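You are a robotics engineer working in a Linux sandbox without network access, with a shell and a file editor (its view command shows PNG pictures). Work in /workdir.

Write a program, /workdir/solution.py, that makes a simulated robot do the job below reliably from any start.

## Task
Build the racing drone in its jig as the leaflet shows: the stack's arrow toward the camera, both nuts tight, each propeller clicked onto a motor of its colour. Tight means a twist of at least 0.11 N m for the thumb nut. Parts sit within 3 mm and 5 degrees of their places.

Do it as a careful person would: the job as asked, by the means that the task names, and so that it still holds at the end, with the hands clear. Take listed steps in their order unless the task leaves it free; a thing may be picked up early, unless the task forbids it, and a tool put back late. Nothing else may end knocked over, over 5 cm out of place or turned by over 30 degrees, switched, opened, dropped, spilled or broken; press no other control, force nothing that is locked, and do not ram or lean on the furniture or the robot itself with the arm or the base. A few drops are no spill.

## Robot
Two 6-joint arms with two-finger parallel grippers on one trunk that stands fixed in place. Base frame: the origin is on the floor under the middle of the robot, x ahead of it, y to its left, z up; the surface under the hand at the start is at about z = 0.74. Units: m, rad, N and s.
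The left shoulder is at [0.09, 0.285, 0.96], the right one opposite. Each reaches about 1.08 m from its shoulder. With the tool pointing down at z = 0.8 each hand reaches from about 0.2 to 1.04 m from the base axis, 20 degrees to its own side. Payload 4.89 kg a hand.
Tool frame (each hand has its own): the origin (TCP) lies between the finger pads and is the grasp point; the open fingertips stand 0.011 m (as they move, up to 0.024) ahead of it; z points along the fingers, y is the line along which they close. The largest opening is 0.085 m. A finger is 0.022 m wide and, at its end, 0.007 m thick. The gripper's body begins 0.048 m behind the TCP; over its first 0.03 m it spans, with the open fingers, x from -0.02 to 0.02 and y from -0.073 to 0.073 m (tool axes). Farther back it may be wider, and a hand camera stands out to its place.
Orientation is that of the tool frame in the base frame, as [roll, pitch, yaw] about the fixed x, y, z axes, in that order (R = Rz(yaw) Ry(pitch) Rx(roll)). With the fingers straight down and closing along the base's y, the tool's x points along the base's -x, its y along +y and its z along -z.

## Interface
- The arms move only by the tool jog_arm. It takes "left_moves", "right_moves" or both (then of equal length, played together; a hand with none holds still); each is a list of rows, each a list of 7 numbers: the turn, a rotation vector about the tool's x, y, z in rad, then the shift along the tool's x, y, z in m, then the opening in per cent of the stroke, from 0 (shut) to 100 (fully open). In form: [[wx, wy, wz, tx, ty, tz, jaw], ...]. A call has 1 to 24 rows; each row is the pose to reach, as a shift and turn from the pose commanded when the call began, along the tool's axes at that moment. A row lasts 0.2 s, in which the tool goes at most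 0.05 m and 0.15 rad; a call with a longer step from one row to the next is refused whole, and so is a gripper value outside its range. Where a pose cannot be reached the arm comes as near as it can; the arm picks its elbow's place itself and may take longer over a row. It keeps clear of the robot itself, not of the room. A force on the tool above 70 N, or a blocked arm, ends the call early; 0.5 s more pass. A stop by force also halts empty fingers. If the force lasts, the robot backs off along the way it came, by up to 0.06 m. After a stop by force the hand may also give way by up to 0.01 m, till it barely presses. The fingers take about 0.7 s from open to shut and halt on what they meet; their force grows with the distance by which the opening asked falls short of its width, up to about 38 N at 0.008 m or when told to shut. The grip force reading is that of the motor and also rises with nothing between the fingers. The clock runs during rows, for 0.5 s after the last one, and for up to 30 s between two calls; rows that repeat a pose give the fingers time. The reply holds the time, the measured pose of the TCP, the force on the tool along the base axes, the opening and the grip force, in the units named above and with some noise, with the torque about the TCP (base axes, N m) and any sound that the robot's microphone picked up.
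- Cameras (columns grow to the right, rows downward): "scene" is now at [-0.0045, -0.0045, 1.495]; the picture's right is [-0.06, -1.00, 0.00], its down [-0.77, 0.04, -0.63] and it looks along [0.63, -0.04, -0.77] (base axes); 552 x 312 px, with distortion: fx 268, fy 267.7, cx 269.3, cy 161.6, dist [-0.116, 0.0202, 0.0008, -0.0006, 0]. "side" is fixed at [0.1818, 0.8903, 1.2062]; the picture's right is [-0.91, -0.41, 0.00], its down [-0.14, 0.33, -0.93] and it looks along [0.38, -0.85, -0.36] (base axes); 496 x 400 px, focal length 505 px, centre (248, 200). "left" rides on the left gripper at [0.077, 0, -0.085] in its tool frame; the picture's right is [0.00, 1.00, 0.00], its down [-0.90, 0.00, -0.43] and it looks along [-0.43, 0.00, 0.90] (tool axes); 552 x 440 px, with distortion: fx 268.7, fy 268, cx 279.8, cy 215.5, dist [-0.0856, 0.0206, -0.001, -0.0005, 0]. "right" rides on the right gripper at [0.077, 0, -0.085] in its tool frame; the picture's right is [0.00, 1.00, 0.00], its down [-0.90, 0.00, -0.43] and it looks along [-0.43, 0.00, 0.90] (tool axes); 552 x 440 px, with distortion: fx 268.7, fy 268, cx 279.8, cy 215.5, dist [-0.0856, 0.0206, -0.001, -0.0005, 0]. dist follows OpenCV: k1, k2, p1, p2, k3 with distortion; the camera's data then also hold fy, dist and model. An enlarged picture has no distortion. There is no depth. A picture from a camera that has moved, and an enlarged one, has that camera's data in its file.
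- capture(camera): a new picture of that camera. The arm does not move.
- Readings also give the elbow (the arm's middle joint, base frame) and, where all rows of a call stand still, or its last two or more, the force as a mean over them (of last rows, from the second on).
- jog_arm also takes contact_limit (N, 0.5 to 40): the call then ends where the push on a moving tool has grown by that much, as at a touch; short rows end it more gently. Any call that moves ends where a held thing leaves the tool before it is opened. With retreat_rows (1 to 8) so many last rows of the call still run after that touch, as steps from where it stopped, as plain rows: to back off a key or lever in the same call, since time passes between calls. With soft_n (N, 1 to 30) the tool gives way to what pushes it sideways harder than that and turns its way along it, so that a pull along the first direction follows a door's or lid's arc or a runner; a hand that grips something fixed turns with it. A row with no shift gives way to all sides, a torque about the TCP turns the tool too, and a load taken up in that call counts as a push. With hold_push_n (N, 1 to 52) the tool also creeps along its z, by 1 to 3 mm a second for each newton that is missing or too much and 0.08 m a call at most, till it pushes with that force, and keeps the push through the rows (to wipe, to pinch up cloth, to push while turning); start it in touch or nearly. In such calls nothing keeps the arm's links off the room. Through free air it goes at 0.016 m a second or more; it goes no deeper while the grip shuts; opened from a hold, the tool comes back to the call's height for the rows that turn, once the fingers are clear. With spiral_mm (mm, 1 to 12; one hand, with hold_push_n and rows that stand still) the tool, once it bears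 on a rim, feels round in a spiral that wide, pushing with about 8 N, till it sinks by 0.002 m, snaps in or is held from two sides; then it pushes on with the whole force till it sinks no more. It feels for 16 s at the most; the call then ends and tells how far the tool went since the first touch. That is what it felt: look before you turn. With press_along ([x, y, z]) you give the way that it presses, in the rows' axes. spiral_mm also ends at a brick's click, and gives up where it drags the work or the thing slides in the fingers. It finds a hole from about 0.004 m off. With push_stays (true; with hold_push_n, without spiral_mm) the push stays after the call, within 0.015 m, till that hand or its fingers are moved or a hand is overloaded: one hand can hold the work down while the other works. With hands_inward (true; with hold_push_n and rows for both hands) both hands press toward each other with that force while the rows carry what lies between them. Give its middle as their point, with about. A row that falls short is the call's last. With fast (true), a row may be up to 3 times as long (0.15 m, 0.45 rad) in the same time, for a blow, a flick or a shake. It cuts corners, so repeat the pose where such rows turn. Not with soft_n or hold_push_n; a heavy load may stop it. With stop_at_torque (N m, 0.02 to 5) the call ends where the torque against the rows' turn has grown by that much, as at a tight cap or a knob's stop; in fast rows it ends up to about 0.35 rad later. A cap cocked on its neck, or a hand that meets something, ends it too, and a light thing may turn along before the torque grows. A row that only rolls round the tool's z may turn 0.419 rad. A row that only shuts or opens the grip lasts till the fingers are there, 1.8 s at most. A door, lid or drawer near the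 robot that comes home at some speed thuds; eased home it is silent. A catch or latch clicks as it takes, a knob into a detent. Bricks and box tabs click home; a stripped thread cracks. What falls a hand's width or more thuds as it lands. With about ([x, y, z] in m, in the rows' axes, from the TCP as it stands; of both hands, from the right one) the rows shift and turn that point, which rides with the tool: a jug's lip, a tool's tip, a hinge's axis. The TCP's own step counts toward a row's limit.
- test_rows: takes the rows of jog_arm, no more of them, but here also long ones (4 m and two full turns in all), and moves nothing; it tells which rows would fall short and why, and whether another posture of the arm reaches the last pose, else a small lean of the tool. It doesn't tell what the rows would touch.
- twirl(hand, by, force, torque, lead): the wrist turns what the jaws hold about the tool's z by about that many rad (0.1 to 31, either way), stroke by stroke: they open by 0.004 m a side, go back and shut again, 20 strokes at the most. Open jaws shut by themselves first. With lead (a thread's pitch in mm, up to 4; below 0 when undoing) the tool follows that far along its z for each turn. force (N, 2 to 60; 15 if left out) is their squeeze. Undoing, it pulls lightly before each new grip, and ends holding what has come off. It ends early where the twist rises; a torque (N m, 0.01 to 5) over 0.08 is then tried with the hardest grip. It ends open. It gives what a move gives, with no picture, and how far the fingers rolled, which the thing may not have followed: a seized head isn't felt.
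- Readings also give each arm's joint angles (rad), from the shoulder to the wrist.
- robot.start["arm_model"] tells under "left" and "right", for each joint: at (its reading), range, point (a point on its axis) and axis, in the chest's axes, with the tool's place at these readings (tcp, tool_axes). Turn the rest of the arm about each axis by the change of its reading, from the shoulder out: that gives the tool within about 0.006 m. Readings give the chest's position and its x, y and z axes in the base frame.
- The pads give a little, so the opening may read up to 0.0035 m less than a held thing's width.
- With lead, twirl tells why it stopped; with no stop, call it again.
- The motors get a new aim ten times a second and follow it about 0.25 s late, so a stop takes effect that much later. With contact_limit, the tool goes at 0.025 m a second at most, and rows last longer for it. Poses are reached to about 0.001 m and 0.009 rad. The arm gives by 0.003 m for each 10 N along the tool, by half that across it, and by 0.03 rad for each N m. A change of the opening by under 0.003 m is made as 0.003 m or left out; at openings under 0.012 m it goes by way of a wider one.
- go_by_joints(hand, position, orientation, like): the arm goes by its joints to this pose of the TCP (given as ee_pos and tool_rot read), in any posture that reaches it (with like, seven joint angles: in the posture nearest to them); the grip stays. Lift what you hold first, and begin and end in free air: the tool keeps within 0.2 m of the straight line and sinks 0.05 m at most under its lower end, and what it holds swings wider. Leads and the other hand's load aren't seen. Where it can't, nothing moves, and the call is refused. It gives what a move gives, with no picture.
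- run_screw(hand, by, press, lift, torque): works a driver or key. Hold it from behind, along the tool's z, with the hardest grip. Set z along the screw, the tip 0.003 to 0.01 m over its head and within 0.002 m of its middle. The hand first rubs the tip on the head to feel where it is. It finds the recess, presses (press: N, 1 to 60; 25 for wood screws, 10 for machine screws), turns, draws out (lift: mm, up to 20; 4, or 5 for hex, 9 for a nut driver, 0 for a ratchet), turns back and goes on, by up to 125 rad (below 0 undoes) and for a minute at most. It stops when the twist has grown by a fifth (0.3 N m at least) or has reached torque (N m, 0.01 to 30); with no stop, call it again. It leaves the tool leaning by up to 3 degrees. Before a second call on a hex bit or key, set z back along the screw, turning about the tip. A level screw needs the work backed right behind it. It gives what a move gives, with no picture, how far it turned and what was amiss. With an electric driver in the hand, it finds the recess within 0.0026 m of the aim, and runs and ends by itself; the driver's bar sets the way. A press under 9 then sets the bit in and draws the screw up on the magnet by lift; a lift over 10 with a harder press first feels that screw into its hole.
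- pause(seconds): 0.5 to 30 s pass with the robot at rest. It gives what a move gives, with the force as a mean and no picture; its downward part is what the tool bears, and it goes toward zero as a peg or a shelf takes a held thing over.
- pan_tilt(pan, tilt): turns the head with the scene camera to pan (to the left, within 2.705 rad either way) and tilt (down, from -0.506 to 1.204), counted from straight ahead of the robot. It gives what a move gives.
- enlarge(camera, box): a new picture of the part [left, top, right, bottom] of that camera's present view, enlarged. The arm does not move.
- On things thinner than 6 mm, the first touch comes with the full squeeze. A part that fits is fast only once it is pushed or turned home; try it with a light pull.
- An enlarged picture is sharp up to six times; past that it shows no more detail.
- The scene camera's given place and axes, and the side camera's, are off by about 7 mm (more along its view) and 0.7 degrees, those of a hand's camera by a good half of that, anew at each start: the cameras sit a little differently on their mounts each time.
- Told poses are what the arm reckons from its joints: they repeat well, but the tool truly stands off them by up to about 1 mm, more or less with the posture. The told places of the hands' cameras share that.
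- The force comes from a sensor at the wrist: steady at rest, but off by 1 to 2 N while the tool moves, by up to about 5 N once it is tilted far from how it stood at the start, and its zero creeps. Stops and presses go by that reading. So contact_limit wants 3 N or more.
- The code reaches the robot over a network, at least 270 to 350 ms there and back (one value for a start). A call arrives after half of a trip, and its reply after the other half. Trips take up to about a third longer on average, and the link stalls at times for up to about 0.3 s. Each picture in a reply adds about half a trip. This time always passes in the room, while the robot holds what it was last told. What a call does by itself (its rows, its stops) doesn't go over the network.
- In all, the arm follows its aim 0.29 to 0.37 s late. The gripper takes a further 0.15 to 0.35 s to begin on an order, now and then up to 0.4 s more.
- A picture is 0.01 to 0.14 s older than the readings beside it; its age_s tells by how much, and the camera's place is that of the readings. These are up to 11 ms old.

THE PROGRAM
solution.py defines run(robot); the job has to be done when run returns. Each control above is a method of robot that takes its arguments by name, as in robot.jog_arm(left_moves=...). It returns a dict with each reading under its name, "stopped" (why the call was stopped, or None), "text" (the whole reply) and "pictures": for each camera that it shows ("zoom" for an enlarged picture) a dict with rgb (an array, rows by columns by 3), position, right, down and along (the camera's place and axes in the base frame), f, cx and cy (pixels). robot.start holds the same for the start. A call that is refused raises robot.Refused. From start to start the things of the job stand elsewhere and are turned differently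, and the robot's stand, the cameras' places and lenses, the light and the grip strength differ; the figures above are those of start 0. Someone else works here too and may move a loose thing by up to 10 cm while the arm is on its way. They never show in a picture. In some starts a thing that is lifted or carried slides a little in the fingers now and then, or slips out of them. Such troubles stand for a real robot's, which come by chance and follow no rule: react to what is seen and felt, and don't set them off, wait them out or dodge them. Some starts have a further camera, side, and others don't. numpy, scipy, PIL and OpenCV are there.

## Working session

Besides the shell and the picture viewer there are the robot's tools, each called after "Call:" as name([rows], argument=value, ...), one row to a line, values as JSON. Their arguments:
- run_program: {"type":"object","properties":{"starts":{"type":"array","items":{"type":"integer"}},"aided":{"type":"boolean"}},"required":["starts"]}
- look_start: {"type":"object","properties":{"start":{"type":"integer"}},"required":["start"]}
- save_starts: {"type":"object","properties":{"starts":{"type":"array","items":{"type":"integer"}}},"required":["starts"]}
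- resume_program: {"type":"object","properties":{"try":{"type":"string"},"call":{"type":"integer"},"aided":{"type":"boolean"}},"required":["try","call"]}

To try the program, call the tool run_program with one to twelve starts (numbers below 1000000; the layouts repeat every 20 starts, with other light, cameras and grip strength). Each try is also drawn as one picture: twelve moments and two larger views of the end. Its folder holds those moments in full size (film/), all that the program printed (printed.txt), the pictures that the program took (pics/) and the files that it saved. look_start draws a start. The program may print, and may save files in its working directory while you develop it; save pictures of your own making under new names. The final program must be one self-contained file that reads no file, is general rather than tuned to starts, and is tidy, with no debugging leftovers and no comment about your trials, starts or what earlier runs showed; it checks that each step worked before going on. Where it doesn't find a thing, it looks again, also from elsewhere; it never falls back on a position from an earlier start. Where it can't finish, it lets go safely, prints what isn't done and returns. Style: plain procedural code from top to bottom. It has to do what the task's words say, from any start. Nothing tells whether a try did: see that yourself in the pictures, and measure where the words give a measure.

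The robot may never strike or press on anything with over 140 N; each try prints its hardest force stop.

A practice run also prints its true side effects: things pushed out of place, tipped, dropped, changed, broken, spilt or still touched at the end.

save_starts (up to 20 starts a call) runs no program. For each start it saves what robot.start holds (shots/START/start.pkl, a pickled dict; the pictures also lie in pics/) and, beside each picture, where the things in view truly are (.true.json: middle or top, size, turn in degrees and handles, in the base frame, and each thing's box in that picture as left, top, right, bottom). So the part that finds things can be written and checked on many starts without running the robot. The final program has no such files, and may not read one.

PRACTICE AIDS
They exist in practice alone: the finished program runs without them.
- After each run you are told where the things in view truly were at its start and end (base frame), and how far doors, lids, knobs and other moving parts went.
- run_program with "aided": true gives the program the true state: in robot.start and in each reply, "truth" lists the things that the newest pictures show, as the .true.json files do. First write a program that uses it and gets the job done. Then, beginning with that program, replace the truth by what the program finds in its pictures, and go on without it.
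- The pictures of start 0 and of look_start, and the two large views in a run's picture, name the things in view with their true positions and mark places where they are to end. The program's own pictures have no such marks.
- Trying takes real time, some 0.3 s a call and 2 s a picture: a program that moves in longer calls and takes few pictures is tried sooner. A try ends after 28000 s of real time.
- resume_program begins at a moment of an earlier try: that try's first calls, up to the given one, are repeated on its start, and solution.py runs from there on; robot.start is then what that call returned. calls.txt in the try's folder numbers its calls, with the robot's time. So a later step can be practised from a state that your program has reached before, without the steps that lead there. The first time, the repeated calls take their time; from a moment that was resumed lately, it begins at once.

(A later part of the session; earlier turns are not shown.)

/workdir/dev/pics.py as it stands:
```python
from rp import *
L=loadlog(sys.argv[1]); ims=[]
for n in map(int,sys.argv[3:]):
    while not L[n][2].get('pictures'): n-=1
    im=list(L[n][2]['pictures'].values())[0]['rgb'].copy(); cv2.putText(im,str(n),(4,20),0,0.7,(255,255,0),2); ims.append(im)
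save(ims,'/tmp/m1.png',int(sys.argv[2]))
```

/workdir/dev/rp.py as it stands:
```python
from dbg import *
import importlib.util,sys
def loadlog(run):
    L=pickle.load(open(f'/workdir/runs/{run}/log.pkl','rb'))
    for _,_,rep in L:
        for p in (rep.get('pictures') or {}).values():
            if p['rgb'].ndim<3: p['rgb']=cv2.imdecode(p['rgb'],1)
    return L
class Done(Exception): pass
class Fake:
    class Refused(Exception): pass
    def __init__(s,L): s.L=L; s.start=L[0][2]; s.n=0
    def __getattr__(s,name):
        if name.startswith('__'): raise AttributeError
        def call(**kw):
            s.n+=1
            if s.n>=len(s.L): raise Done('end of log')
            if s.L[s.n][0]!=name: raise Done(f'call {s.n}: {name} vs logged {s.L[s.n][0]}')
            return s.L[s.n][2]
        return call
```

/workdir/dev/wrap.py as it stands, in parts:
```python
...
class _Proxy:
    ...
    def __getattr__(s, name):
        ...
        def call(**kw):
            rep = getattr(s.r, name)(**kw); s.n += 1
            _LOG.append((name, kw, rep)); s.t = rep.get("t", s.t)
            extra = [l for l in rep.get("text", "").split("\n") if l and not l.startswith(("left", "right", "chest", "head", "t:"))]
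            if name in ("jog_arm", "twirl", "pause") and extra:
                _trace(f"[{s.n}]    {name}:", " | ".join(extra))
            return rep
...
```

```bash
cd /workdir/dev; cat ../runs/009_start0/trace.txt | grep -v "force on the tool changed" | sed 's/  */ /g' | cut -c1-190 | awk '/done: camera/{f=1} f' | head -90
```

```text
[197 406s] done: camera
[200 416s] track top plate 0.87 0.88 [-0.0004 0.0007 1.0865 0.823 -0.2332 0.7522]
[200 416s] take top plate right cost 0.2 gap 0.005 [ 0. -0. 0. 0. 0. 0.019] [ 0.823 -0.2332 0.7711]
[204 423s] in hand [0.95, 0.77, 0.95] 0.95 [-0.5 -1.6 -1.3 -0.6 0.1 0. ] open 0.044
[207 430s] in hand [0.87, 0.88, 0.88] 0.87 [-0. 0.3 -0.1 -0. 0. 0. ] open 0.044
[208 430s] anchor mid plate 0.85 [-0.4 -0.3 -7. -0.6 0.4 -0.2]
[208 430s] anchor bottom plate 0.86 [ 0.1 -0.1 -5.2 0.3 -0. -0.1]
[211 435s] in hand [0.88, 0.88, 0.88] 0.88 [ 0.1 -0.3 -0.5 -0. -0. -0. ] open 0.044
[211 435s] miss [[0.73, 0.28, 0.08], [0.73, 0.59, -0.19]] tilt 0.003
[212 438s] miss [[-0.17, 0.79, 0.18], [-0.17, 0.47, -0.09]] tilt 0.003
[213 439s] miss [[-0.07, -0.21, 0.38], [-0.07, -0.53, 0.11]] tilt 0.003
[214 440s] miss [[-0.12, -0.48, -0.05], [-0.12, -0.08, 0.32]] tilt 0.005
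[216 445s] lowered to 2.8 [-0.7 0. 1.7] open 0.044
[217 448s] wiggled [0.6283 0.0151 0.8091] [-1. 0.1 3.3]
[219 451s] lowered to 0.3 [-1.4 -0.1 5.3] open 0.044
[225 458s] anchor mid plate 0.74 [-0.2 0.1 -6.1 -0.4 0.3 -0.1]
[225 458s] anchor bottom plate 0.81 [ 0.1 -0. -2. -0.5 0.3 -0.1]
[225 458s] seated? top plate 0.86 [[0.5, -0.4, 0.3], [0.5, -0.0, 0.3]] [-0.006 -0. 0.005]
[225 458s] done: top plate
[228 470s] track nut 0.81 0.93 [-0.0001 0. -1.3714 0.4993 0.1744 0.7402]
[228 470s] take nut left cost 0.0 gap 0.005 [ 0. -0. 0. 0. 0. 0.029] [0.4993 0.1744 0.7694]
[232 478s] in hand [0.91, 0.88, 0.9] 0.91 [-0. -0.3 -0. 0.4 -0. 0. ] open 0.0176
[235 484s] in hand [0.88, 0.88, 0.93] 0.88 [-0.3 -0.7 -0. -0. -0. 0. ] open 0.0176
[236 484s] anchor top plate 0.96 [ 0. 0.1 6.5 1.2 -0.4 -0.1]
[236 484s] anchor bottom plate 0.97 [ 6. 0.5 6.7 1.1 -0.4 -0.1]
[239 489s] in hand [0.88, 0.9, 0.89] 0.88 [ 0.1 -0.7 -0. -0. 0. 0. ] open 0.0176
[239 489s] miss [[-0.36, -0.18, -1.4]] tilt 0.005
[240 492s] miss [[-0.68, -0.26, -0.2]] tilt 0.006
[241 493s] miss [[-0.65, -0.43, -0.19]] tilt 0.007
[242 494s] miss [[0.98, 0.54, -0.1]] tilt 0.006
[244 498s] lowered to 5.2 [ 0.7 -0.8 1.2] open 0.0172
[245] jog_arm: the left tool went since the first touch: [-0.001, 0.0002, -0.0003] | stopped in row 2 (left hand): it sank and bears again, or is held from two sides; the commanded pose is n
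[246] twirl: fingers rolled: 18.151 | strokes: 7
[246 570s] twirl [0.5872 0.0151 0.8243] 0.0256 [-1.1 0. -0.3]
[247] twirl: fingers rolled: 15.708 | strokes: 6
[247 635s] twirl [0.5875 0.0151 0.8219] 0.0256 [-0.7 -0.1 0.1]
[248] twirl: fingers rolled: 4.66 | strokes: 4 | stopped: the twist at the wrist rose to the torque asked for
[248 675s] twirl [0.5875 0.0148 0.8217] 0.026 [-1.4 0.2 0. ]
[253 680s] anchor top plate 0.96 [-1.1 -1.1 -1.6 -0.6 -0.5 0. ]
[253 680s] anchor bottom plate 0.0 [ 0. 0. -1.6 -0.6 -0.5 0. ]
[253 680s] seated? nut 0.83 [[0.8, 0.0, 0.5]] [-0.011 -0.026 0.025]
[253 680s] done: nut
[256 690s] track nut 0.98 0.97 [ 0. 0.0001 1.3066 0.5809 -0.3222 0.7402]
[256 690s] take nut right cost 0.1 gap 0.0035 [-0. -0. -0. 0. 0. 0.029] [ 0.5809 -0.3222 0.7694]
[260 698s] in hand [0.78, 0.78, 0.91] 0.91 [ -1.3 -13.1 -0. -1.1 0. 0.9] open 0.0168
[263 706s] in hand [0.93, 0.95, 0.95] 0.93 [-0. 0. -0. -0. 0. -0.] open 0.0168
[264 706s] anchor top plate 0.99 [ 0.5 0.1 -1.5 -1. 0.5 0.4]
[264 706s] anchor bottom plate 0.89 [-0. 0. -1.4 -0.5 1. 0.4]
[267 711s] in hand [0.93, 0.95, 0.94] 0.93 [-0.2 -0.6 -0. -0. -0. 0. ] open 0.0168
[267 711s] miss [[1.3, 1.0, 0.84]] tilt 0.002
[268 713s] miss [[-0.1, -0.2, -0.36]] tilt 0.002
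[269 716s] lowered to 5.5 [0.9 0. 1. ] open 0.0168
[270] jog_arm: the right tool went since the first touch: [-0.0009, -0.0009, 0.0] | stopped in row 2 (right hand): it sank and bears again, or is held from two sides; the commanded pose is n
[271] twirl: fingers rolled: 18.5 | strokes: 7
[271 787s] twirl [0.6671 0.0152 0.8242] 0.0256 [ 0.6 0.3 -1.2]
[272] twirl: fingers rolled: 15.708 | strokes: 6
[272 850s] twirl [0.6669 0.0147 0.8235] 0.0256 [ 0.3 0.2 -1.4]
[273] twirl: fingers rolled: 3.159 | strokes: 4 | stopped: the twist at the wrist rose to the torque asked for
[273 885s] twirl [0.6661 0.0147 0.8233] 0.0256 [-0.1 0.1 -0.2]
[278 890s] anchor top plate 0.92 [ 1. 0.4 -1.5 -0.3 -0.4 -0.5]
[278 890s] anchor bottom plate 0.0 [ 0. 0. -1.5 -0.3 -0.4 -0.5]
[278 890s] seated? nut 0.76 [[0.3, 0.2, 0.5]] [-0.006 -0.029 0. ]
[278 890s] done: nut
[280 894s] track blue propeller 0.94 0.88 [ 0. -0. 1.3338 0.5778 -0.2246 0.7562]
[280 894s] take blue propeller right cost 0.2 gap 0.005 [ 0. -0. 0. 0. 0. 0.026] [ 0.5778 -0.2246 0.782 ]
[284 900s] in hand [0.54, 0.62, 0.65] 0.62 [ 0.4 -21.7 1.1 0.1 -0. -0. ] open 0.0148
[287 906s] in hand [0.64, 0.64, 0.65] 0.64 [-0.3 0.5 -3.2 0. 0.2 0.6] open 0.0148
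[288 906s] anchor blue arm 0.94 [-1.3 1.5 2.5 0.6 -0.6 0.4]
[291 911s] in hand [0.7, 0.72, 0.72] 0.7 [-0.2 0.8 1.1 -0. -0.1 -0.1] open 0.0148
[291 911s] miss [[0.72, -0.55, -0.29]] tilt 0.002
[292 914s] miss [[-0.18, 0.45, -0.29]] tilt 0.002
[293 915s] miss [[-0.18, 0.35, -0.29]] tilt 0.002
[294 916s] miss [[0.02, -0.25, 0.51]] tilt 0.002
[295 919s] lowered to 2.2 [-0.6 0. 0.4] open 0.0148
[301 931s] pressed 20 -1.4 [-2.5 -1.4 20.2] False
[302] jog_arm: heard: snap
[302 933s] pressed 35 -2.3 [-5.4 -4.7 35. ] False
[303 936s] pressed 50 -2.4 [-8.7 -4.2 48.8] False
[304 938s] RESYNC [ 0.4 -2. -1.8 0.2 -0.4 21.7] [-0.4 -0.2 -0.8]
[308 941s] anchor blue arm 0.85 [-0.3 -0.2 4.9 -0.8 -0.4 0.3]
[308 941s] seated? blue propeller 0.66 [[-0.3, -0.3, 0.8]] [-0.007 -0.008 0.006]
[310 945s] track blue propeller 0.87 0.76 [-0.0027 -0.0106 0.7983 0.5374 -0.0762 0.7808]
[310 945s] take blue propeller right cost 0.2 gap 0.005 [ 0. -0. 0. 0. 0. 0.026] [ 0.5371 -0.0763 0.8066]
[314 951s] in hand [0.64, 0.61, 0.6] 0.64 [-0. -1.6 2.7 -0.3 0.1 0. ] open 0.0148
[317 955s] in hand [0.31, 0.61, 0.63] 0.61 [ 0.7 104.3 7.4 -0.5 0.1 -0.3] open 0.0148
[318 955s] anchor blue arm 0.1 [ 0.1 0. -0.1 2.4 -1.2 0. ]
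[320 959s] in hand [0.23, 0.57, 0.62] 0.62 [ -2.3 123.3 -14. 2.7 -0.1 -3.9] open 0.0148
[321 959s] anchor blue arm 0.11 [ 0.1 0.1 15.2 0. -4.4 -0. ]
[323 963s] in hand [0.27, 0.61, 0.66] 0.66 [ -1. 196.7 11.5 -1.5 -0. 0.4] open 0.0148
[324 963s] anchor blue arm 0.1 [ 0.1 -0. -14.7 2.9 0.8 0. ]
```

View /workdir/runs/009_start0/film.png

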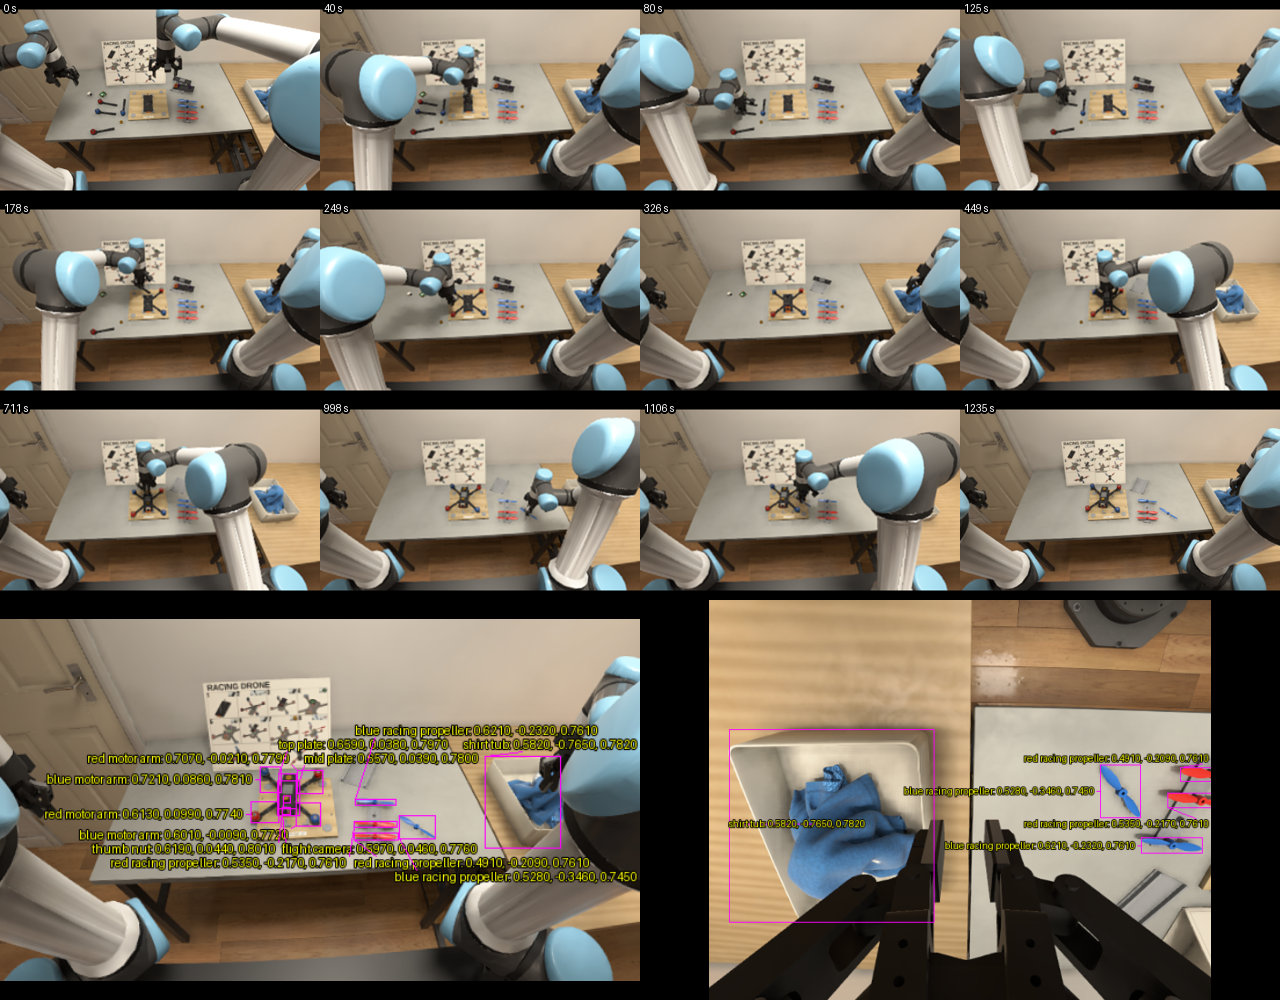

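```bash
cd /workdir/dev; cat > lg.sh <<'E'
#!/bin/bash
# lg.sh run from to
awk -v a=${2:-0} -v b=${3:-99999} '{ if (match($0,/\[[0-9]+/)) n=substr($0,RSTART+1,RLENGTH-1)+0; if (n>=a && n<=b) print }' /workdir/runs/$1/trace.txt | grep -v "force on the tool changed" | sed 's/  */ /g; s/; the commanded pose is now the measured one//' | cut -c1-${4:-160}
E
./lg.sh 009_start8 0 130 | grep -v "jig\|anchor"; echo; ./lg.sh 009_start13 | grep "nut\|touched\|missed\|SLIP\|GONE\|done" | head -60
```

```text
[8 21s] fix [ -2.95 -0.74 2.33 -1.61 0.39 4.82 527.03 -85.08 751.39 5.3 ] rms 0.45
[20 49s] fix [ 4.29 2.07 -1.45 -2.26 -5.06 5.09 528.26 -84.54 751.97 8.21] rms 0.32
[24 56s] seen red arm [[0.342, 0.013], [0.574, 0.06]] [0.83, 0.86, 0.88, 0.88, 0.92]
[24 56s] seen blue arm [[0.517, 0.073], [0.434, 0.379]] [0.79, 0.83, 0.84, 0.86, 0.87]
[24 56s] seen mid plate [[0.666, -0.081]] [0.53, 0.54, 0.59, 0.61, 0.62]
[24 56s] seen stack [[0.661, 0.321]] [0.23, 0.43, 0.53, 0.67, 0.93]
[24 56s] seen camera [[0.674, 0.07]] [0.54, 0.56, 0.81, 0.82, 0.85]
[24 56s] seen top plate [[0.675, -0.355]] [0.68, 0.68, 0.7, 0.72, 0.99]
[24 56s] seen nut [[0.349, -0.193], [0.437, -0.457]] [0.93, 0.93, 0.94, 0.97, 0.99]
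[24 56s] seen red propeller [[0.404, -0.318], [0.365, -0.307]] [0.92, 0.93, 0.94, 0.94, 0.98]
[24 56s] seen blue propeller [[0.489, -0.34], [0.446, -0.329]] [0.95, 0.96, 0.97, 0.98, 1.0]
[26 76s] track blue arm 0.89 0.82 [ 0.0006 0.0003 -0.719 0.4339 0.3775 0.74 ]
[26 76s] take blue arm left cost 0.6 gap 0.005 [ 0. -0. 0. 0.085 0. 0.025] [0.4978 0.3215 0.7652]
[30 83s] in hand [0.85, 0.9, 0.89] 0.85 [ 1. -0. 6.3 -0. -0.2 -0. ] open 0.012
[33 91s] in hand [0.81, 0.84, 0.83] 0.81 [-0.4 -2.5 0.1 0. 0. -0.2] open 0.012
[37 97s] in hand [0.79, 0.81, 0.86] 0.79 [ 0.7 -2. 1.7 0. -0.2 -0.3] open 0.012
[37 97s] miss [[-0.12, 0.3, -0.17], [-0.15, 0.33, -0.13]] tilt 0.003
[38 100s] miss [[0.02, 0.24, -0.04], [-0.01, 0.27, -0.03]] tilt 0.002
[39 102s] lowered to 9.7 [-1.2 0.3 -0.1] open 0.012
[40 106s] wiggled [ 0.4682 -0.1452 0.7805] [-3.2 -0.3 4. ]
[42 108s] lowered to -0.1 [-3. 1.3 5.1] open 0.012
[45 113s] RESYNC [ 0.6 -0. -1.7 -0.3 -0.4 2.4] [ 0. 0. -0.8]
[48 116s] seated? blue arm 0.81 [[0.6, 0.0, -0.2], [0.6, 0.0, -0.1]] [-0.01 -0.008 -0.002]
[48 116s] done: blue arm
[52 122s] locate mid plate [0.83, 0.83, 0.83, 0.83] [ 0.1691 0.1901 1.4321 0.6614 -0.0835 0.7491]
[52 122s] take mid plate left cost 8.7 gap 0.005 [ 0. -0. 3.142 0. 0. 0.019] [ 0.6659 -0.0835 0.768 ]
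[55 137s] RESYNC [-5.6 -0.8 6.8 -1.2 0.8 -6.7] [ 1.4 0.5 10.8]
[55 137s] missed 0.0
[57 142s] RESYNC [ 5.9 -1.4 -1.7 0.7 0.4 5.9] [-0.6 -0.1 -0.4]
[58 146s] RESYNC [-3.6 -0. 1.6 1.7 -0.9 -1.7] [-0.2 -0.3 -0.3]
[64 156s] locate mid plate [0.79, 0.79, 0.79, 0.79] [ 0.2079 0.2307 1.4737 0.6536 -0.0837 0.7487]
[66 172s] RESYNC [ 1.6 3. -2.6 0.5 2.7 -0. ] [ 0. -0.1 -0.2]
[69 174s] locate mid plate [0.33, 0.84, 0.84, 0.84] [ 0.2145 0.2321 1.4762 0.6551 -0.083 0.75 ]
[69 174s] take mid plate left cost 7.8 gap 0.005 [ 0. -0. 3.142 0. 0. 0.02 ] [ 0.6607 -0.083 0.7691]
[72] jog_arm: stopped in row 1 (left hand): the held thing left the tool
[72 189s] missed 0.0
[73] jog_arm: stops so far: 1, the hardest at 70 N | stopped in row 1 (left hand): the force on the tool passed its limit at 70 N (the readings are from after t
[74] jog_arm: stops so far: 1, the hardest at 70 N
[74 192s] RESYNC [-5.1 -2.7 -2.3 0.2 1.2 -2.7] [-0.1 -0.2 -0.1]
[75] jog_arm: stops so far: 1, the hardest at 70 N
[76] jog_arm: stops so far: 1, the hardest at 70 N
[78] jog_arm: stops so far: 1, the hardest at 70 N
[80] jog_arm: stops so far: 1, the hardest at 70 N
[81 206s] locate mid plate [0.82, 0.82, 0.82, 0.82] [-0.0041 -0.0035 1.5284 0.6319 -0.0846 0.7509]
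[82] jog_arm: stops so far: 1, the hardest at 70 N
[84] jog_arm: stops so far: 1, the hardest at 70 N
[85 219s] locate mid plate [0.84, 0.84, 0.84, 0.84] [ 0.0003 0.0018 1.5264 0.6324 -0.0846 0.7514]
[85 219s] take mid plate right cost 17.2 gap 0.005 [ 0. -0. 0. 0. 0. 0.016] [ 0.6324 -0.0846 0.7672]
[86] jog_arm: stops so far: 1, the hardest at 70 N
[87 230s] touched 4.3 [0.1 0.1 0.7]
[88] jog_arm: stops so far: 1, the hardest at 70 N
[89] jog_arm: stops so far: 1, the hardest at 70 N
[89 234s] missed 0.0
[90] jog_arm: stops so far: 1, the hardest at 70 N
[90 236s] RESYNC [ 3.6 -2. -1.2 -0.4 0.3 -4.3] [-0.2 -0.4 -1. ]
[91] jog_arm: stops so far: 1, the hardest at 70 N
[91 238s] RESYNC [0. 0. 0. 0.3 0.4 4.2] [-0.3 -0.4 0.1]
[92] jog_arm: stops so far: 1, the hardest at 70 N
[94] jog_arm: stops so far: 1, the hardest at 70 N
[96] jog_arm: stops so far: 1, the hardest at 70 N
[97 247s] locate mid plate [0.83, 0.83, 0.83, 0.83] [-0.0053 -0.0017 1.5683 0.6874 -0.1239 0.7388]
[98] jog_arm: stops so far: 1, the hardest at 70 N
[100] jog_arm: stops so far: 1, the hardest at 70 N
[101 259s] locate mid plate [0.42, 0.82, 0.82, 0.82] [ 0.0004 0.0015 1.565 0.6874 -0.1242 0.739 ]
[101 259s] take mid plate right cost 17.3 gap 0.002 [ 0. -0. 0. -0.005 0. 0.02 ] [ 0.6874 -0.1292 0.7598]
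[102] jog_arm: stops so far: 1, the hardest at 70 N
[103 271s] touched 13.8 [-0.5 0.1 -0.5]
[104] jog_arm: stops so far: 1, the hardest at 70 N
[105] jog_arm: stops so far: 1, the hardest at 70 N
[107] jog_arm: stops so far: 1, the hardest at 70 N
[109] jog_arm: stops so far: 1, the hardest at 70 N
[110 281s] locate mid plate [0.65, 0.82, 0.82, 0.82] [-0.0045 -0.0034 1.5692 0.687 -0.1238 0.7386]
[111] jog_arm: stops so far: 1, the hardest at 70 N
[113] jog_arm: stops so far: 1, the hardest at 70 N
[114 296s] locate mid plate [0.26, 0.73, 0.73, 0.73] [ 0.0003 0.0006 1.5695 0.6871 -0.1238 0.7387]
[114 296s] take mid plate right cost 17.0 gap 0.002 [ 0. -0. 3.142 0. 0. 0.02 ] [ 0.6871 -0.1238 0.7598]
[115] jog_arm: stops so far: 1, the hardest at 70 N
[116 309s] touched 9.5 [0.2 0. 0.1]
[117] jog_arm: stops so far: 1, the hardest at 70 N
[118] jog_arm: stops so far: 1, the hardest at 70 N
[120] jog_arm: stops so far: 1, the hardest at 70 N
[122] jog_arm: stops so far: 1, the hardest at 70 N
[123 319s] locate mid plate [0.82, 0.82, 0.82, 0.82] [-0.0016 -0.0006 1.5693 0.6872 -0.1241 0.7386]
[124] jog_arm: stops so far: 1, the hardest at 70 N
[126] jog_arm: stops so far: 1, the hardest at 70 N
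[127 333s] locate mid plate [0.31, 0.74, 0.74, 0.74] [ 0.0026 0.003 1.5692 0.6871 -0.1238 0.7387]
[127 333s] take mid plate right cost 16.9 gap 0.002 [ 0. -0. 3.142 0. 0. 0.02 ] [ 0.6871 -0.1238 0.7598]
[128] jog_arm: stops so far: 1, the hardest at 70 N
[129 345s] touched 8.0 [0.7 0.1 0.3]
[130] jog_arm: stops so far: 1, the hardest at 70 N

[24 58s] seen nut [[0.481, -0.296], [0.236, -0.298]] [0.92, 0.93, 0.95, 0.96, 0.97]
[63 162s] done: blue arm
[87 203s] done: red arm
[95 222s] SLIPPED blue arm [ 0.4358 -0.0085 0.8035] 0.0
[128 297s] done: blue arm
[148 338s] done: red arm
[184 413s] done: mid plate
[209 459s] done: stack
[233 499s] done: camera
[287 597s] SLIPPED top plate [ 0.4423 -0.1481 0.8306] 0.0118
[378 782s] missed 0.0319
[393 808s] GONE top plate [ 0.5089 -0.5348 0.7793] 0.0319
[540 1124s] done: top plate
[542 1130s] track nut 0.96 0.92 [-0. -0. 2.2638 0.2354 -0.2977 0.7405]
[542 1130s] take nut right cost 0.1 gap 0.005 [-0. -0. -0. 0. 0. 0.029] [ 0.2354 -0.2977 0.7697]
[550 1142s] locate nut [0.97, 0.98, 0.98] [ 0.0372 -0.0186 1.6316 0.2365 -0.2978 0.736 ]
[552 1149s] track nut 1.0 0.99 [-0. 0. 1.6319 0.2363 -0.2975 0.736 ]
[552 1149s] take nut right cost 0.1 gap 0.005 [-0. -0. -0. 0. 0. 0.029] [ 0.2363 -0.2975 0.7652]
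[560 1161s] locate nut [0.9, 0.9, 0.9] [ 0.0801 -0.174 -2.3812 0.2377 -0.2994 0.7365]
[562 1168s] track nut 0.97 0.95 [-0. -0.0001 -2.3867 0.2363 -0.2974 0.7365]
[562 1168s] take nut right cost 0.2 gap 0.005 [-0. -0. -0. 0. 0. 0.029] [ 0.2363 -0.2974 0.7657]
[570 1180s] locate nut [0.98, 0.99, 0.99] [ 0.0048 0.0171 -1.0728 0.2361 -0.298 0.7374]
[572 1188s] track nut 0.98 0.96 [-0. -0. -1.1128 0.2361 -0.2977 0.7374]
[572 1188s] take nut right cost 0.1 gap 0.005 [-0. -0. 0. 0. 0. 0.029] [ 0.2361 -0.2977 0.7667]
[580 1197s] locate nut [0.98, 0.98, 0.99] [ 0.0809 0.1429 -2.0038 0.2381 -0.2943 0.73 ]
[582 1204s] track nut 0.98 0.96 [ 0. -0. -2.0475 0.2382 -0.2958 0.73 ]
[582 1204s] take nut right cost 0.2 gap 0.005 [ 0. -0. 0. 0. 0. 0.033] [ 0.2382 -0.2958 0.7632]
[590 1214s] locate nut [0.99, 1.0, 1.0] [ 0.2007 -0.086 -0.8355 0.24 -0.2947 0.7301]
[592 1220s] track nut 1.0 1.0 [-0. -0. -0.8387 0.2378 -0.2965 0.7301]
[592 1220s] take nut right cost 0.2 gap 0.005 [ 0. -0. 0. 0. 0. 0.033] [ 0.2378 -0.2965 0.7633]
[600 1232s] locate nut [0.95, 0.95, 0.96] [ 0.0174 0.021 1.7898 0.2362 -0.2983 0.7371]
[602 1237s] track nut 0.97 0.95 [ 0. 0.0001 1.8299 0.2363 -0.2981 0.7371]
[602 1237s] take nut right cost 0.2 gap 0.005 [-0. -0. -0. 0. 0. 0.029] [ 0.2363 -0.2981 0.7663]
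[610 1248s] locate nut [0.98, 0.98, 0.98] [-0.0452 -0.0053 -1.9687 0.2363 -0.2984 0.7364]
[612 1254s] track nut 0.99 0.98 [-0. 0.0001 -1.929 0.2364 -0.2978 0.7364]
[612 1254s] take nut right cost 0.2 gap 0.005 [-0. -0. -0. 0. 0. 0.029] [ 0.2364 -0.2978 0.7656]
[620 1265s] locate nut [0.95, 0.96, 0.96] [-0.0254 -0.0029 -1.1768 0.2359 -0.2983 0.7386]
[622 1271s] track nut 0.99 0.98 [-0. -0. -1.2169 0.236 -0.2979 0.7386]
[622 1271s] take nut right cost 0.2 gap 0.005 [ 0. -0. 0. 0. 0. 0.029] [ 0.236 -0.2979 0.7678]
[630 1282s] locate nut [0.99, 0.99, 0.99] [-0.0141 0.0258 0.8936 0.2364 -0.2986 0.7365]
[632 1289s] track nut 0.99 0.98 [-0. 0. 0.8936 0.2364 -0.2974 0.7365]
[632 1289s] take nut right cost 0.2 gap 0.005 [ 0. -0. 0. 0. 0. 0.029] [ 0.2364 -0.2974 0.7657]
[634 1293s] Not finished: the nut could not be picked up. Still to fit: nut, nut, red propeller, red propeller, blue propeller, blue propeller.
```

```bash
cd /workdir/dev; sed -i 's/and not l.startswith(("left", "right", "chest", "head", "t:"))\]/and not l.startswith(("left", "right", "chest", "head", "t:", "stops so far"))]/' wrap.py; sed -i 's/grep -v "force on the tool changed"/grep -v "force on the tool changed\\|jog_arm: stops so far: [0-9]*, the hardest at [0-9]* N$"/' lg.sh; ./lg.sh 009_start13 540 553 250; ./lg.sh 009_start13 280 540 | grep -v "anchor\|miss \[" | head -70; python3 pics.py 009_start8 3 50 52 69 81 97 101
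```

```text
[540 1124s] anchor mid plate 0.67 [ 0.1 -0.1 3.2 0. 0.1 0.1]
[540 1124s] anchor bottom plate 0.7 [-0.1 -0. 2.1 0.3 0. 0.1]
[540 1124s] seated? top plate 0.51 [[-0.7, -0.2, 0.6], [-0.7, -0.3, 0.7]] [ 0.027 -0. 0.001]
[540 1124s] done: top plate
[541 1130s] RESYNC [-3.6 0. -3.6 -1.8 3.4 0.5] [ 0.7 -0.4 0.4]
[542 1130s] track nut 0.96 0.92 [-0. -0. 2.2638 0.2354 -0.2977 0.7405]
[542 1130s] take nut right cost 0.1 gap 0.005 [-0. -0. -0. 0. 0. 0.029] [ 0.2354 -0.2977 0.7697]
[543 1134s] RESYNC [ 0.7 3. -43.6 -31.1 4.6 -35. ] [ 0.8 -0.2 0.6]
[549 1142s] RESYNC [ 3.6 -2. 1.6 -0. 32.8 0.5] [-0.1 -0.2 0.6]
[550 1142s] locate nut [0.97, 0.98, 0.98] [ 0.0372 -0.0186 1.6316 0.2365 -0.2978 0.736 ]
[552 1149s] track nut 1.0 0.99 [-0. 0. 1.6319 0.2363 -0.2975 0.736 ]
[552 1149s] take nut right cost 0.1 gap 0.005 [-0. -0. -0. 0. 0. 0.029] [ 0.2363 -0.2975 0.7652]
[553 1152s] RESYNC [ 0.6 -5. 2.1 -23.2 -0.2 -34.5] [ 0.2 -1.1 0.6]
[280 586s] wiggled [ 0.4277 -0.1355 0.8092] [0.2 0.5 3. ]
[282 589s] lowered to 1.6 [-0.1 0.5 0.7] open 0.0441
[285 593s] in hand [0.81, 0.85, 0.86] 0.81 [-0.3 -0.9 0.3 -0. -0. 0. ] open 0.0441
[287] jog_arm: stopped in row 4 (right hand): the held thing left the tool
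[287 597s] SLIPPED top plate [ 0.4423 -0.1481 0.8306] 0.0118
[293 603s] locate top plate [0.43, 0.49, 0.54, 0.56] [-0.2416 -0.1882 -3.0666 0.4123 -0.1191 0.7497]
[297 614s] locate top plate [0.36, 0.37, 0.37, 0.39] [-0.1264 0.1397 -1.3165 0.5021 -0.1651 0.7513]
[301 626s] locate top plate [0.67, 0.83, 0.83, 0.83] [ 0.1448 0.0102 0.1711 0.4667 -0.1768 0.763 ]
[303 637s] track top plate 0.84 0.89 [ 0.1451 0.0107 0.173 0.4672 -0.1769 0.7631]
[303 637s] take top plate right cost 7.4 gap 0.002 [ 0. -0. 0. 0. 0. 0.019] [ 0.4676 -0.1796 0.7818]
[307 645s] in hand [0.85, 0.87, 0.89] 0.85 [-2.9 7.5 6.4 0.2 -0.1 0. ] open 0.0441
[310 650s] in hand [0.84, 0.85, 0.85] 0.84 [-1.8 3.9 -0.7 -0. 0. 0.2] open 0.0441
[314 655s] in hand [0.85, 0.85, 0.85] 0.85 [-2.3 -0. -0.4 -0. 0. -0. ] open 0.0441
[315 660s] lowered to 1.3 [-0.4 0. 0.9] open 0.0441
[316 663s] wiggled [ 0.4266 -0.1353 0.8082] [ 0.6 -0.3 2.8]
[318 666s] lowered to 1.3 [ 0.9 0.3 -0.1] open 0.0441
[319 669s] wiggled [ 0.4265 -0.1356 0.8082] [ 1.2 -0.3 2.6]
[321 672s] lowered to 1.3 [-0.1 -0.3 0. ] open 0.0441
[322 675s] wiggled [ 0.4266 -0.1353 0.8082] [-0.2 -0.4 0. ]
[324 677s] lowered to 1.3 [-0.5 -0.7 -0.3] open 0.0441
[327 681s] in hand [0.84, 0.85, 0.84] 0.84 [-1.2 0.2 -0.7 -0. 0. 0.1] open 0.0441
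[331 687s] in hand [0.85, 0.85, 0.86] 0.85 [-1.7 -0.8 -0.4 -0. -0. -0.1] open 0.0441
[332 692s] lowered to 1.5 [-0.1 0.2 -0.4] open 0.0441
[333 695s] wiggled [ 0.427 -0.1361 0.8083] [0.6 0.3 2.4]
[335 698s] lowered to 1.2 [ 0.4 0.1 -0.1] open 0.0441
[336 701s] wiggled [ 0.4265 -0.1362 0.808 ] [ 0.3 -0.7 0.2]
[338 703s] lowered to 1.2 [ 0.5 -0.5 -0.4] open 0.0441
[339 706s] wiggled [ 0.427 -0.136 0.8083] [ 1.4 -1.1 1.8]
[341 709s] lowered to 1.5 [ 0.7 -0.3 -0.7] open 0.0441
[344 713s] in hand [0.81, 0.81, 0.81] 0.81 [-0.4 2. -0.4 -0. 0. 0.1] open 0.0441
[348 718s] in hand [0.86, 0.88, 0.88] 0.86 [-0.8 -0.6 -0.2 -0. -0. -0. ] open 0.0441
[353 728s] lowered to 1.5 [-0.1 -0.2 0.6] open 0.0441
[354 731s] wiggled [ 0.4267 -0.1357 0.8083] [-0.1 -0.8 1.4]
[356 734s] lowered to 1.5 [-0.1 -0.6 0. ] open 0.0441
[357 737s] wiggled [ 0.4271 -0.1363 0.8081] [ 1.3 -0.2 2.9]
[359 740s] lowered to 1.4 [ 0.4 -0.1 -0.1] open 0.0441
[360 743s] wiggled [ 0.4275 -0.1357 0.8083] [0.4 0.5 0.9]
[362 745s] lowered to 1.5 [0.4 0.4 0.5] open 0.0441
[363 747s] aside top plate 0.023 [ 0.011 -0.012 -0.006 0.508 -0.534 0.76 ]
[373 768s] locate top plate [0.91, 0.91, 0.91] [ 0.0068 0.0047 3.1395 0.5085 -0.5342 0.7387]
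[375 774s] track top plate 0.93 1.0 [ 0.0011 0.0001 3.1402 0.5087 -0.534 0.7387]
[375 774s] take top plate right cost 0.2 gap 0.005 [ 0. -0. 3.142 0. 0. 0.023] [ 0.5087 -0.534 0.7616]
[378 782s] missed 0.0319
[379 784s] RESYNC [ 1.6 -2.7 2.2 -0.3 0.1 -4.9] [ 0.2 -0.2 1. ]
[380 786s] RESYNC [ 0. 0. -0. 0.5 0.5 4.9] [ 0.3 -0.1 1.3]
[386 793s] locate top plate [0.9, 0.9, 0.9] [ 0.0006 0.0052 -0.0034 0.5082 -0.5347 0.7387]
[388 798s] track top plate 0.93 1.0 [-0. 0.0004 -0.0022 0.5082 -0.5347 0.7387]
[388 798s] take top plate right cost 0.2 gap 0.005 [ 0. -0. 0. 0. 0. 0.023] [ 0.5083 -0.5347 0.7616]
[392 805s] in hand [0.83, 0.73, 0.89] 0.83 [-1.3 -2.2 -1.6 -0.7 -0.1 0. ] open 0.0441
[393 808s] GONE top plate [ 0.5089 -0.5348 0.7793] 0.0319
[400 817s] locate top plate [0.39, 0.52, 0.52, 0.53] [-0.0606 0.0245 -3.1381 0.4949 -0.2247 0.8081]
[404 828s] locate top plate [0.37, 0.38, 0.39, 0.55] [ 0.007 0.0038 0.0085 0.5162 -0.499 0.8089]
[408 841s] locate top plate [0.36, 0.56, 0.56, 0.56] [ 0.0006 -0.0053 1.6498 0.5187 -0.5715 0.809 ]
[414 858s] locate top plate [0.0, 0.0, 0.0, 0.0] [-0. -0. -1.9708 0.7804 -0.1368 0.7875]
[418 870s] locate top plate [0.32, 0.55, 0.55, 0.55] [ 0.0039 0.0019 0.0026 0.6171 -0.6016 0.8085]
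[422 882s] locate top plate [0.42, 0.57, 0.57, 0.57] [-0.002 -0.0043 1.6474 0.6175 -0.6575 0.8084]
[423] jog_arm: stopped in row 3 (right hand): the held thing left the tool
[428 897s] locate top plate [0.84, 0.84, 0.84, 0.84] [ 0.0176 -0.0205 -1.5759 0.5997 -0.6284 0.741 ]
[430 908s] track top plate 0.79 0.66 [ 0.0004 0.0004 -1.5743 0.6 -0.628 0.7405]
[430 908s] take top plate right cost 0.3 gap 0.005 [ 0. -0. 3.142 0. 0. 0.022] [ 0.6 -0.628 0.7629]
[434 916s] in hand [0.54, 0.67, 0.66] 0.67 [ 0.2 -5.3 -0.1 -0. -0. 1.5] open 0.0441
[437 924s] in hand [0.68, 0.68, 0.67] 0.68 [ 0.3 0.6 0.4 -0. 0. -0.1] open 0.0441
[441 930s] in hand [0.66, 0.66, 0.66] 0.66 [ 0.2 0.6 0.2 -0. -0. -0. ] open 0.0441
[442 934s] lowered to 1.5 [ 0.3 -0.9 0.1] open 0.0441
[443 938s] wiggled [ 0.4271 -0.1362 0.8105] [ 0.2 -0.1 -0.4]
[445 940s] lowered to 1.5 [ 0.6 0. -0.7] open 0.0441
[446 943s] wiggled [ 0.427 -0.1358 0.8105] [ 0.3 -0.6 0.1]
[448 946s] lowered to 1.5 [ 0.3 -0.6 -0.3] open 0.0441
[449 949s] wiggled [ 0.4271 -0.1359 0.8105] [ 0.8 -0.7 0.2]
[451 952s] lowered to 1.5 [ 0.7 -0.3 -0.3] open 0.0441
```

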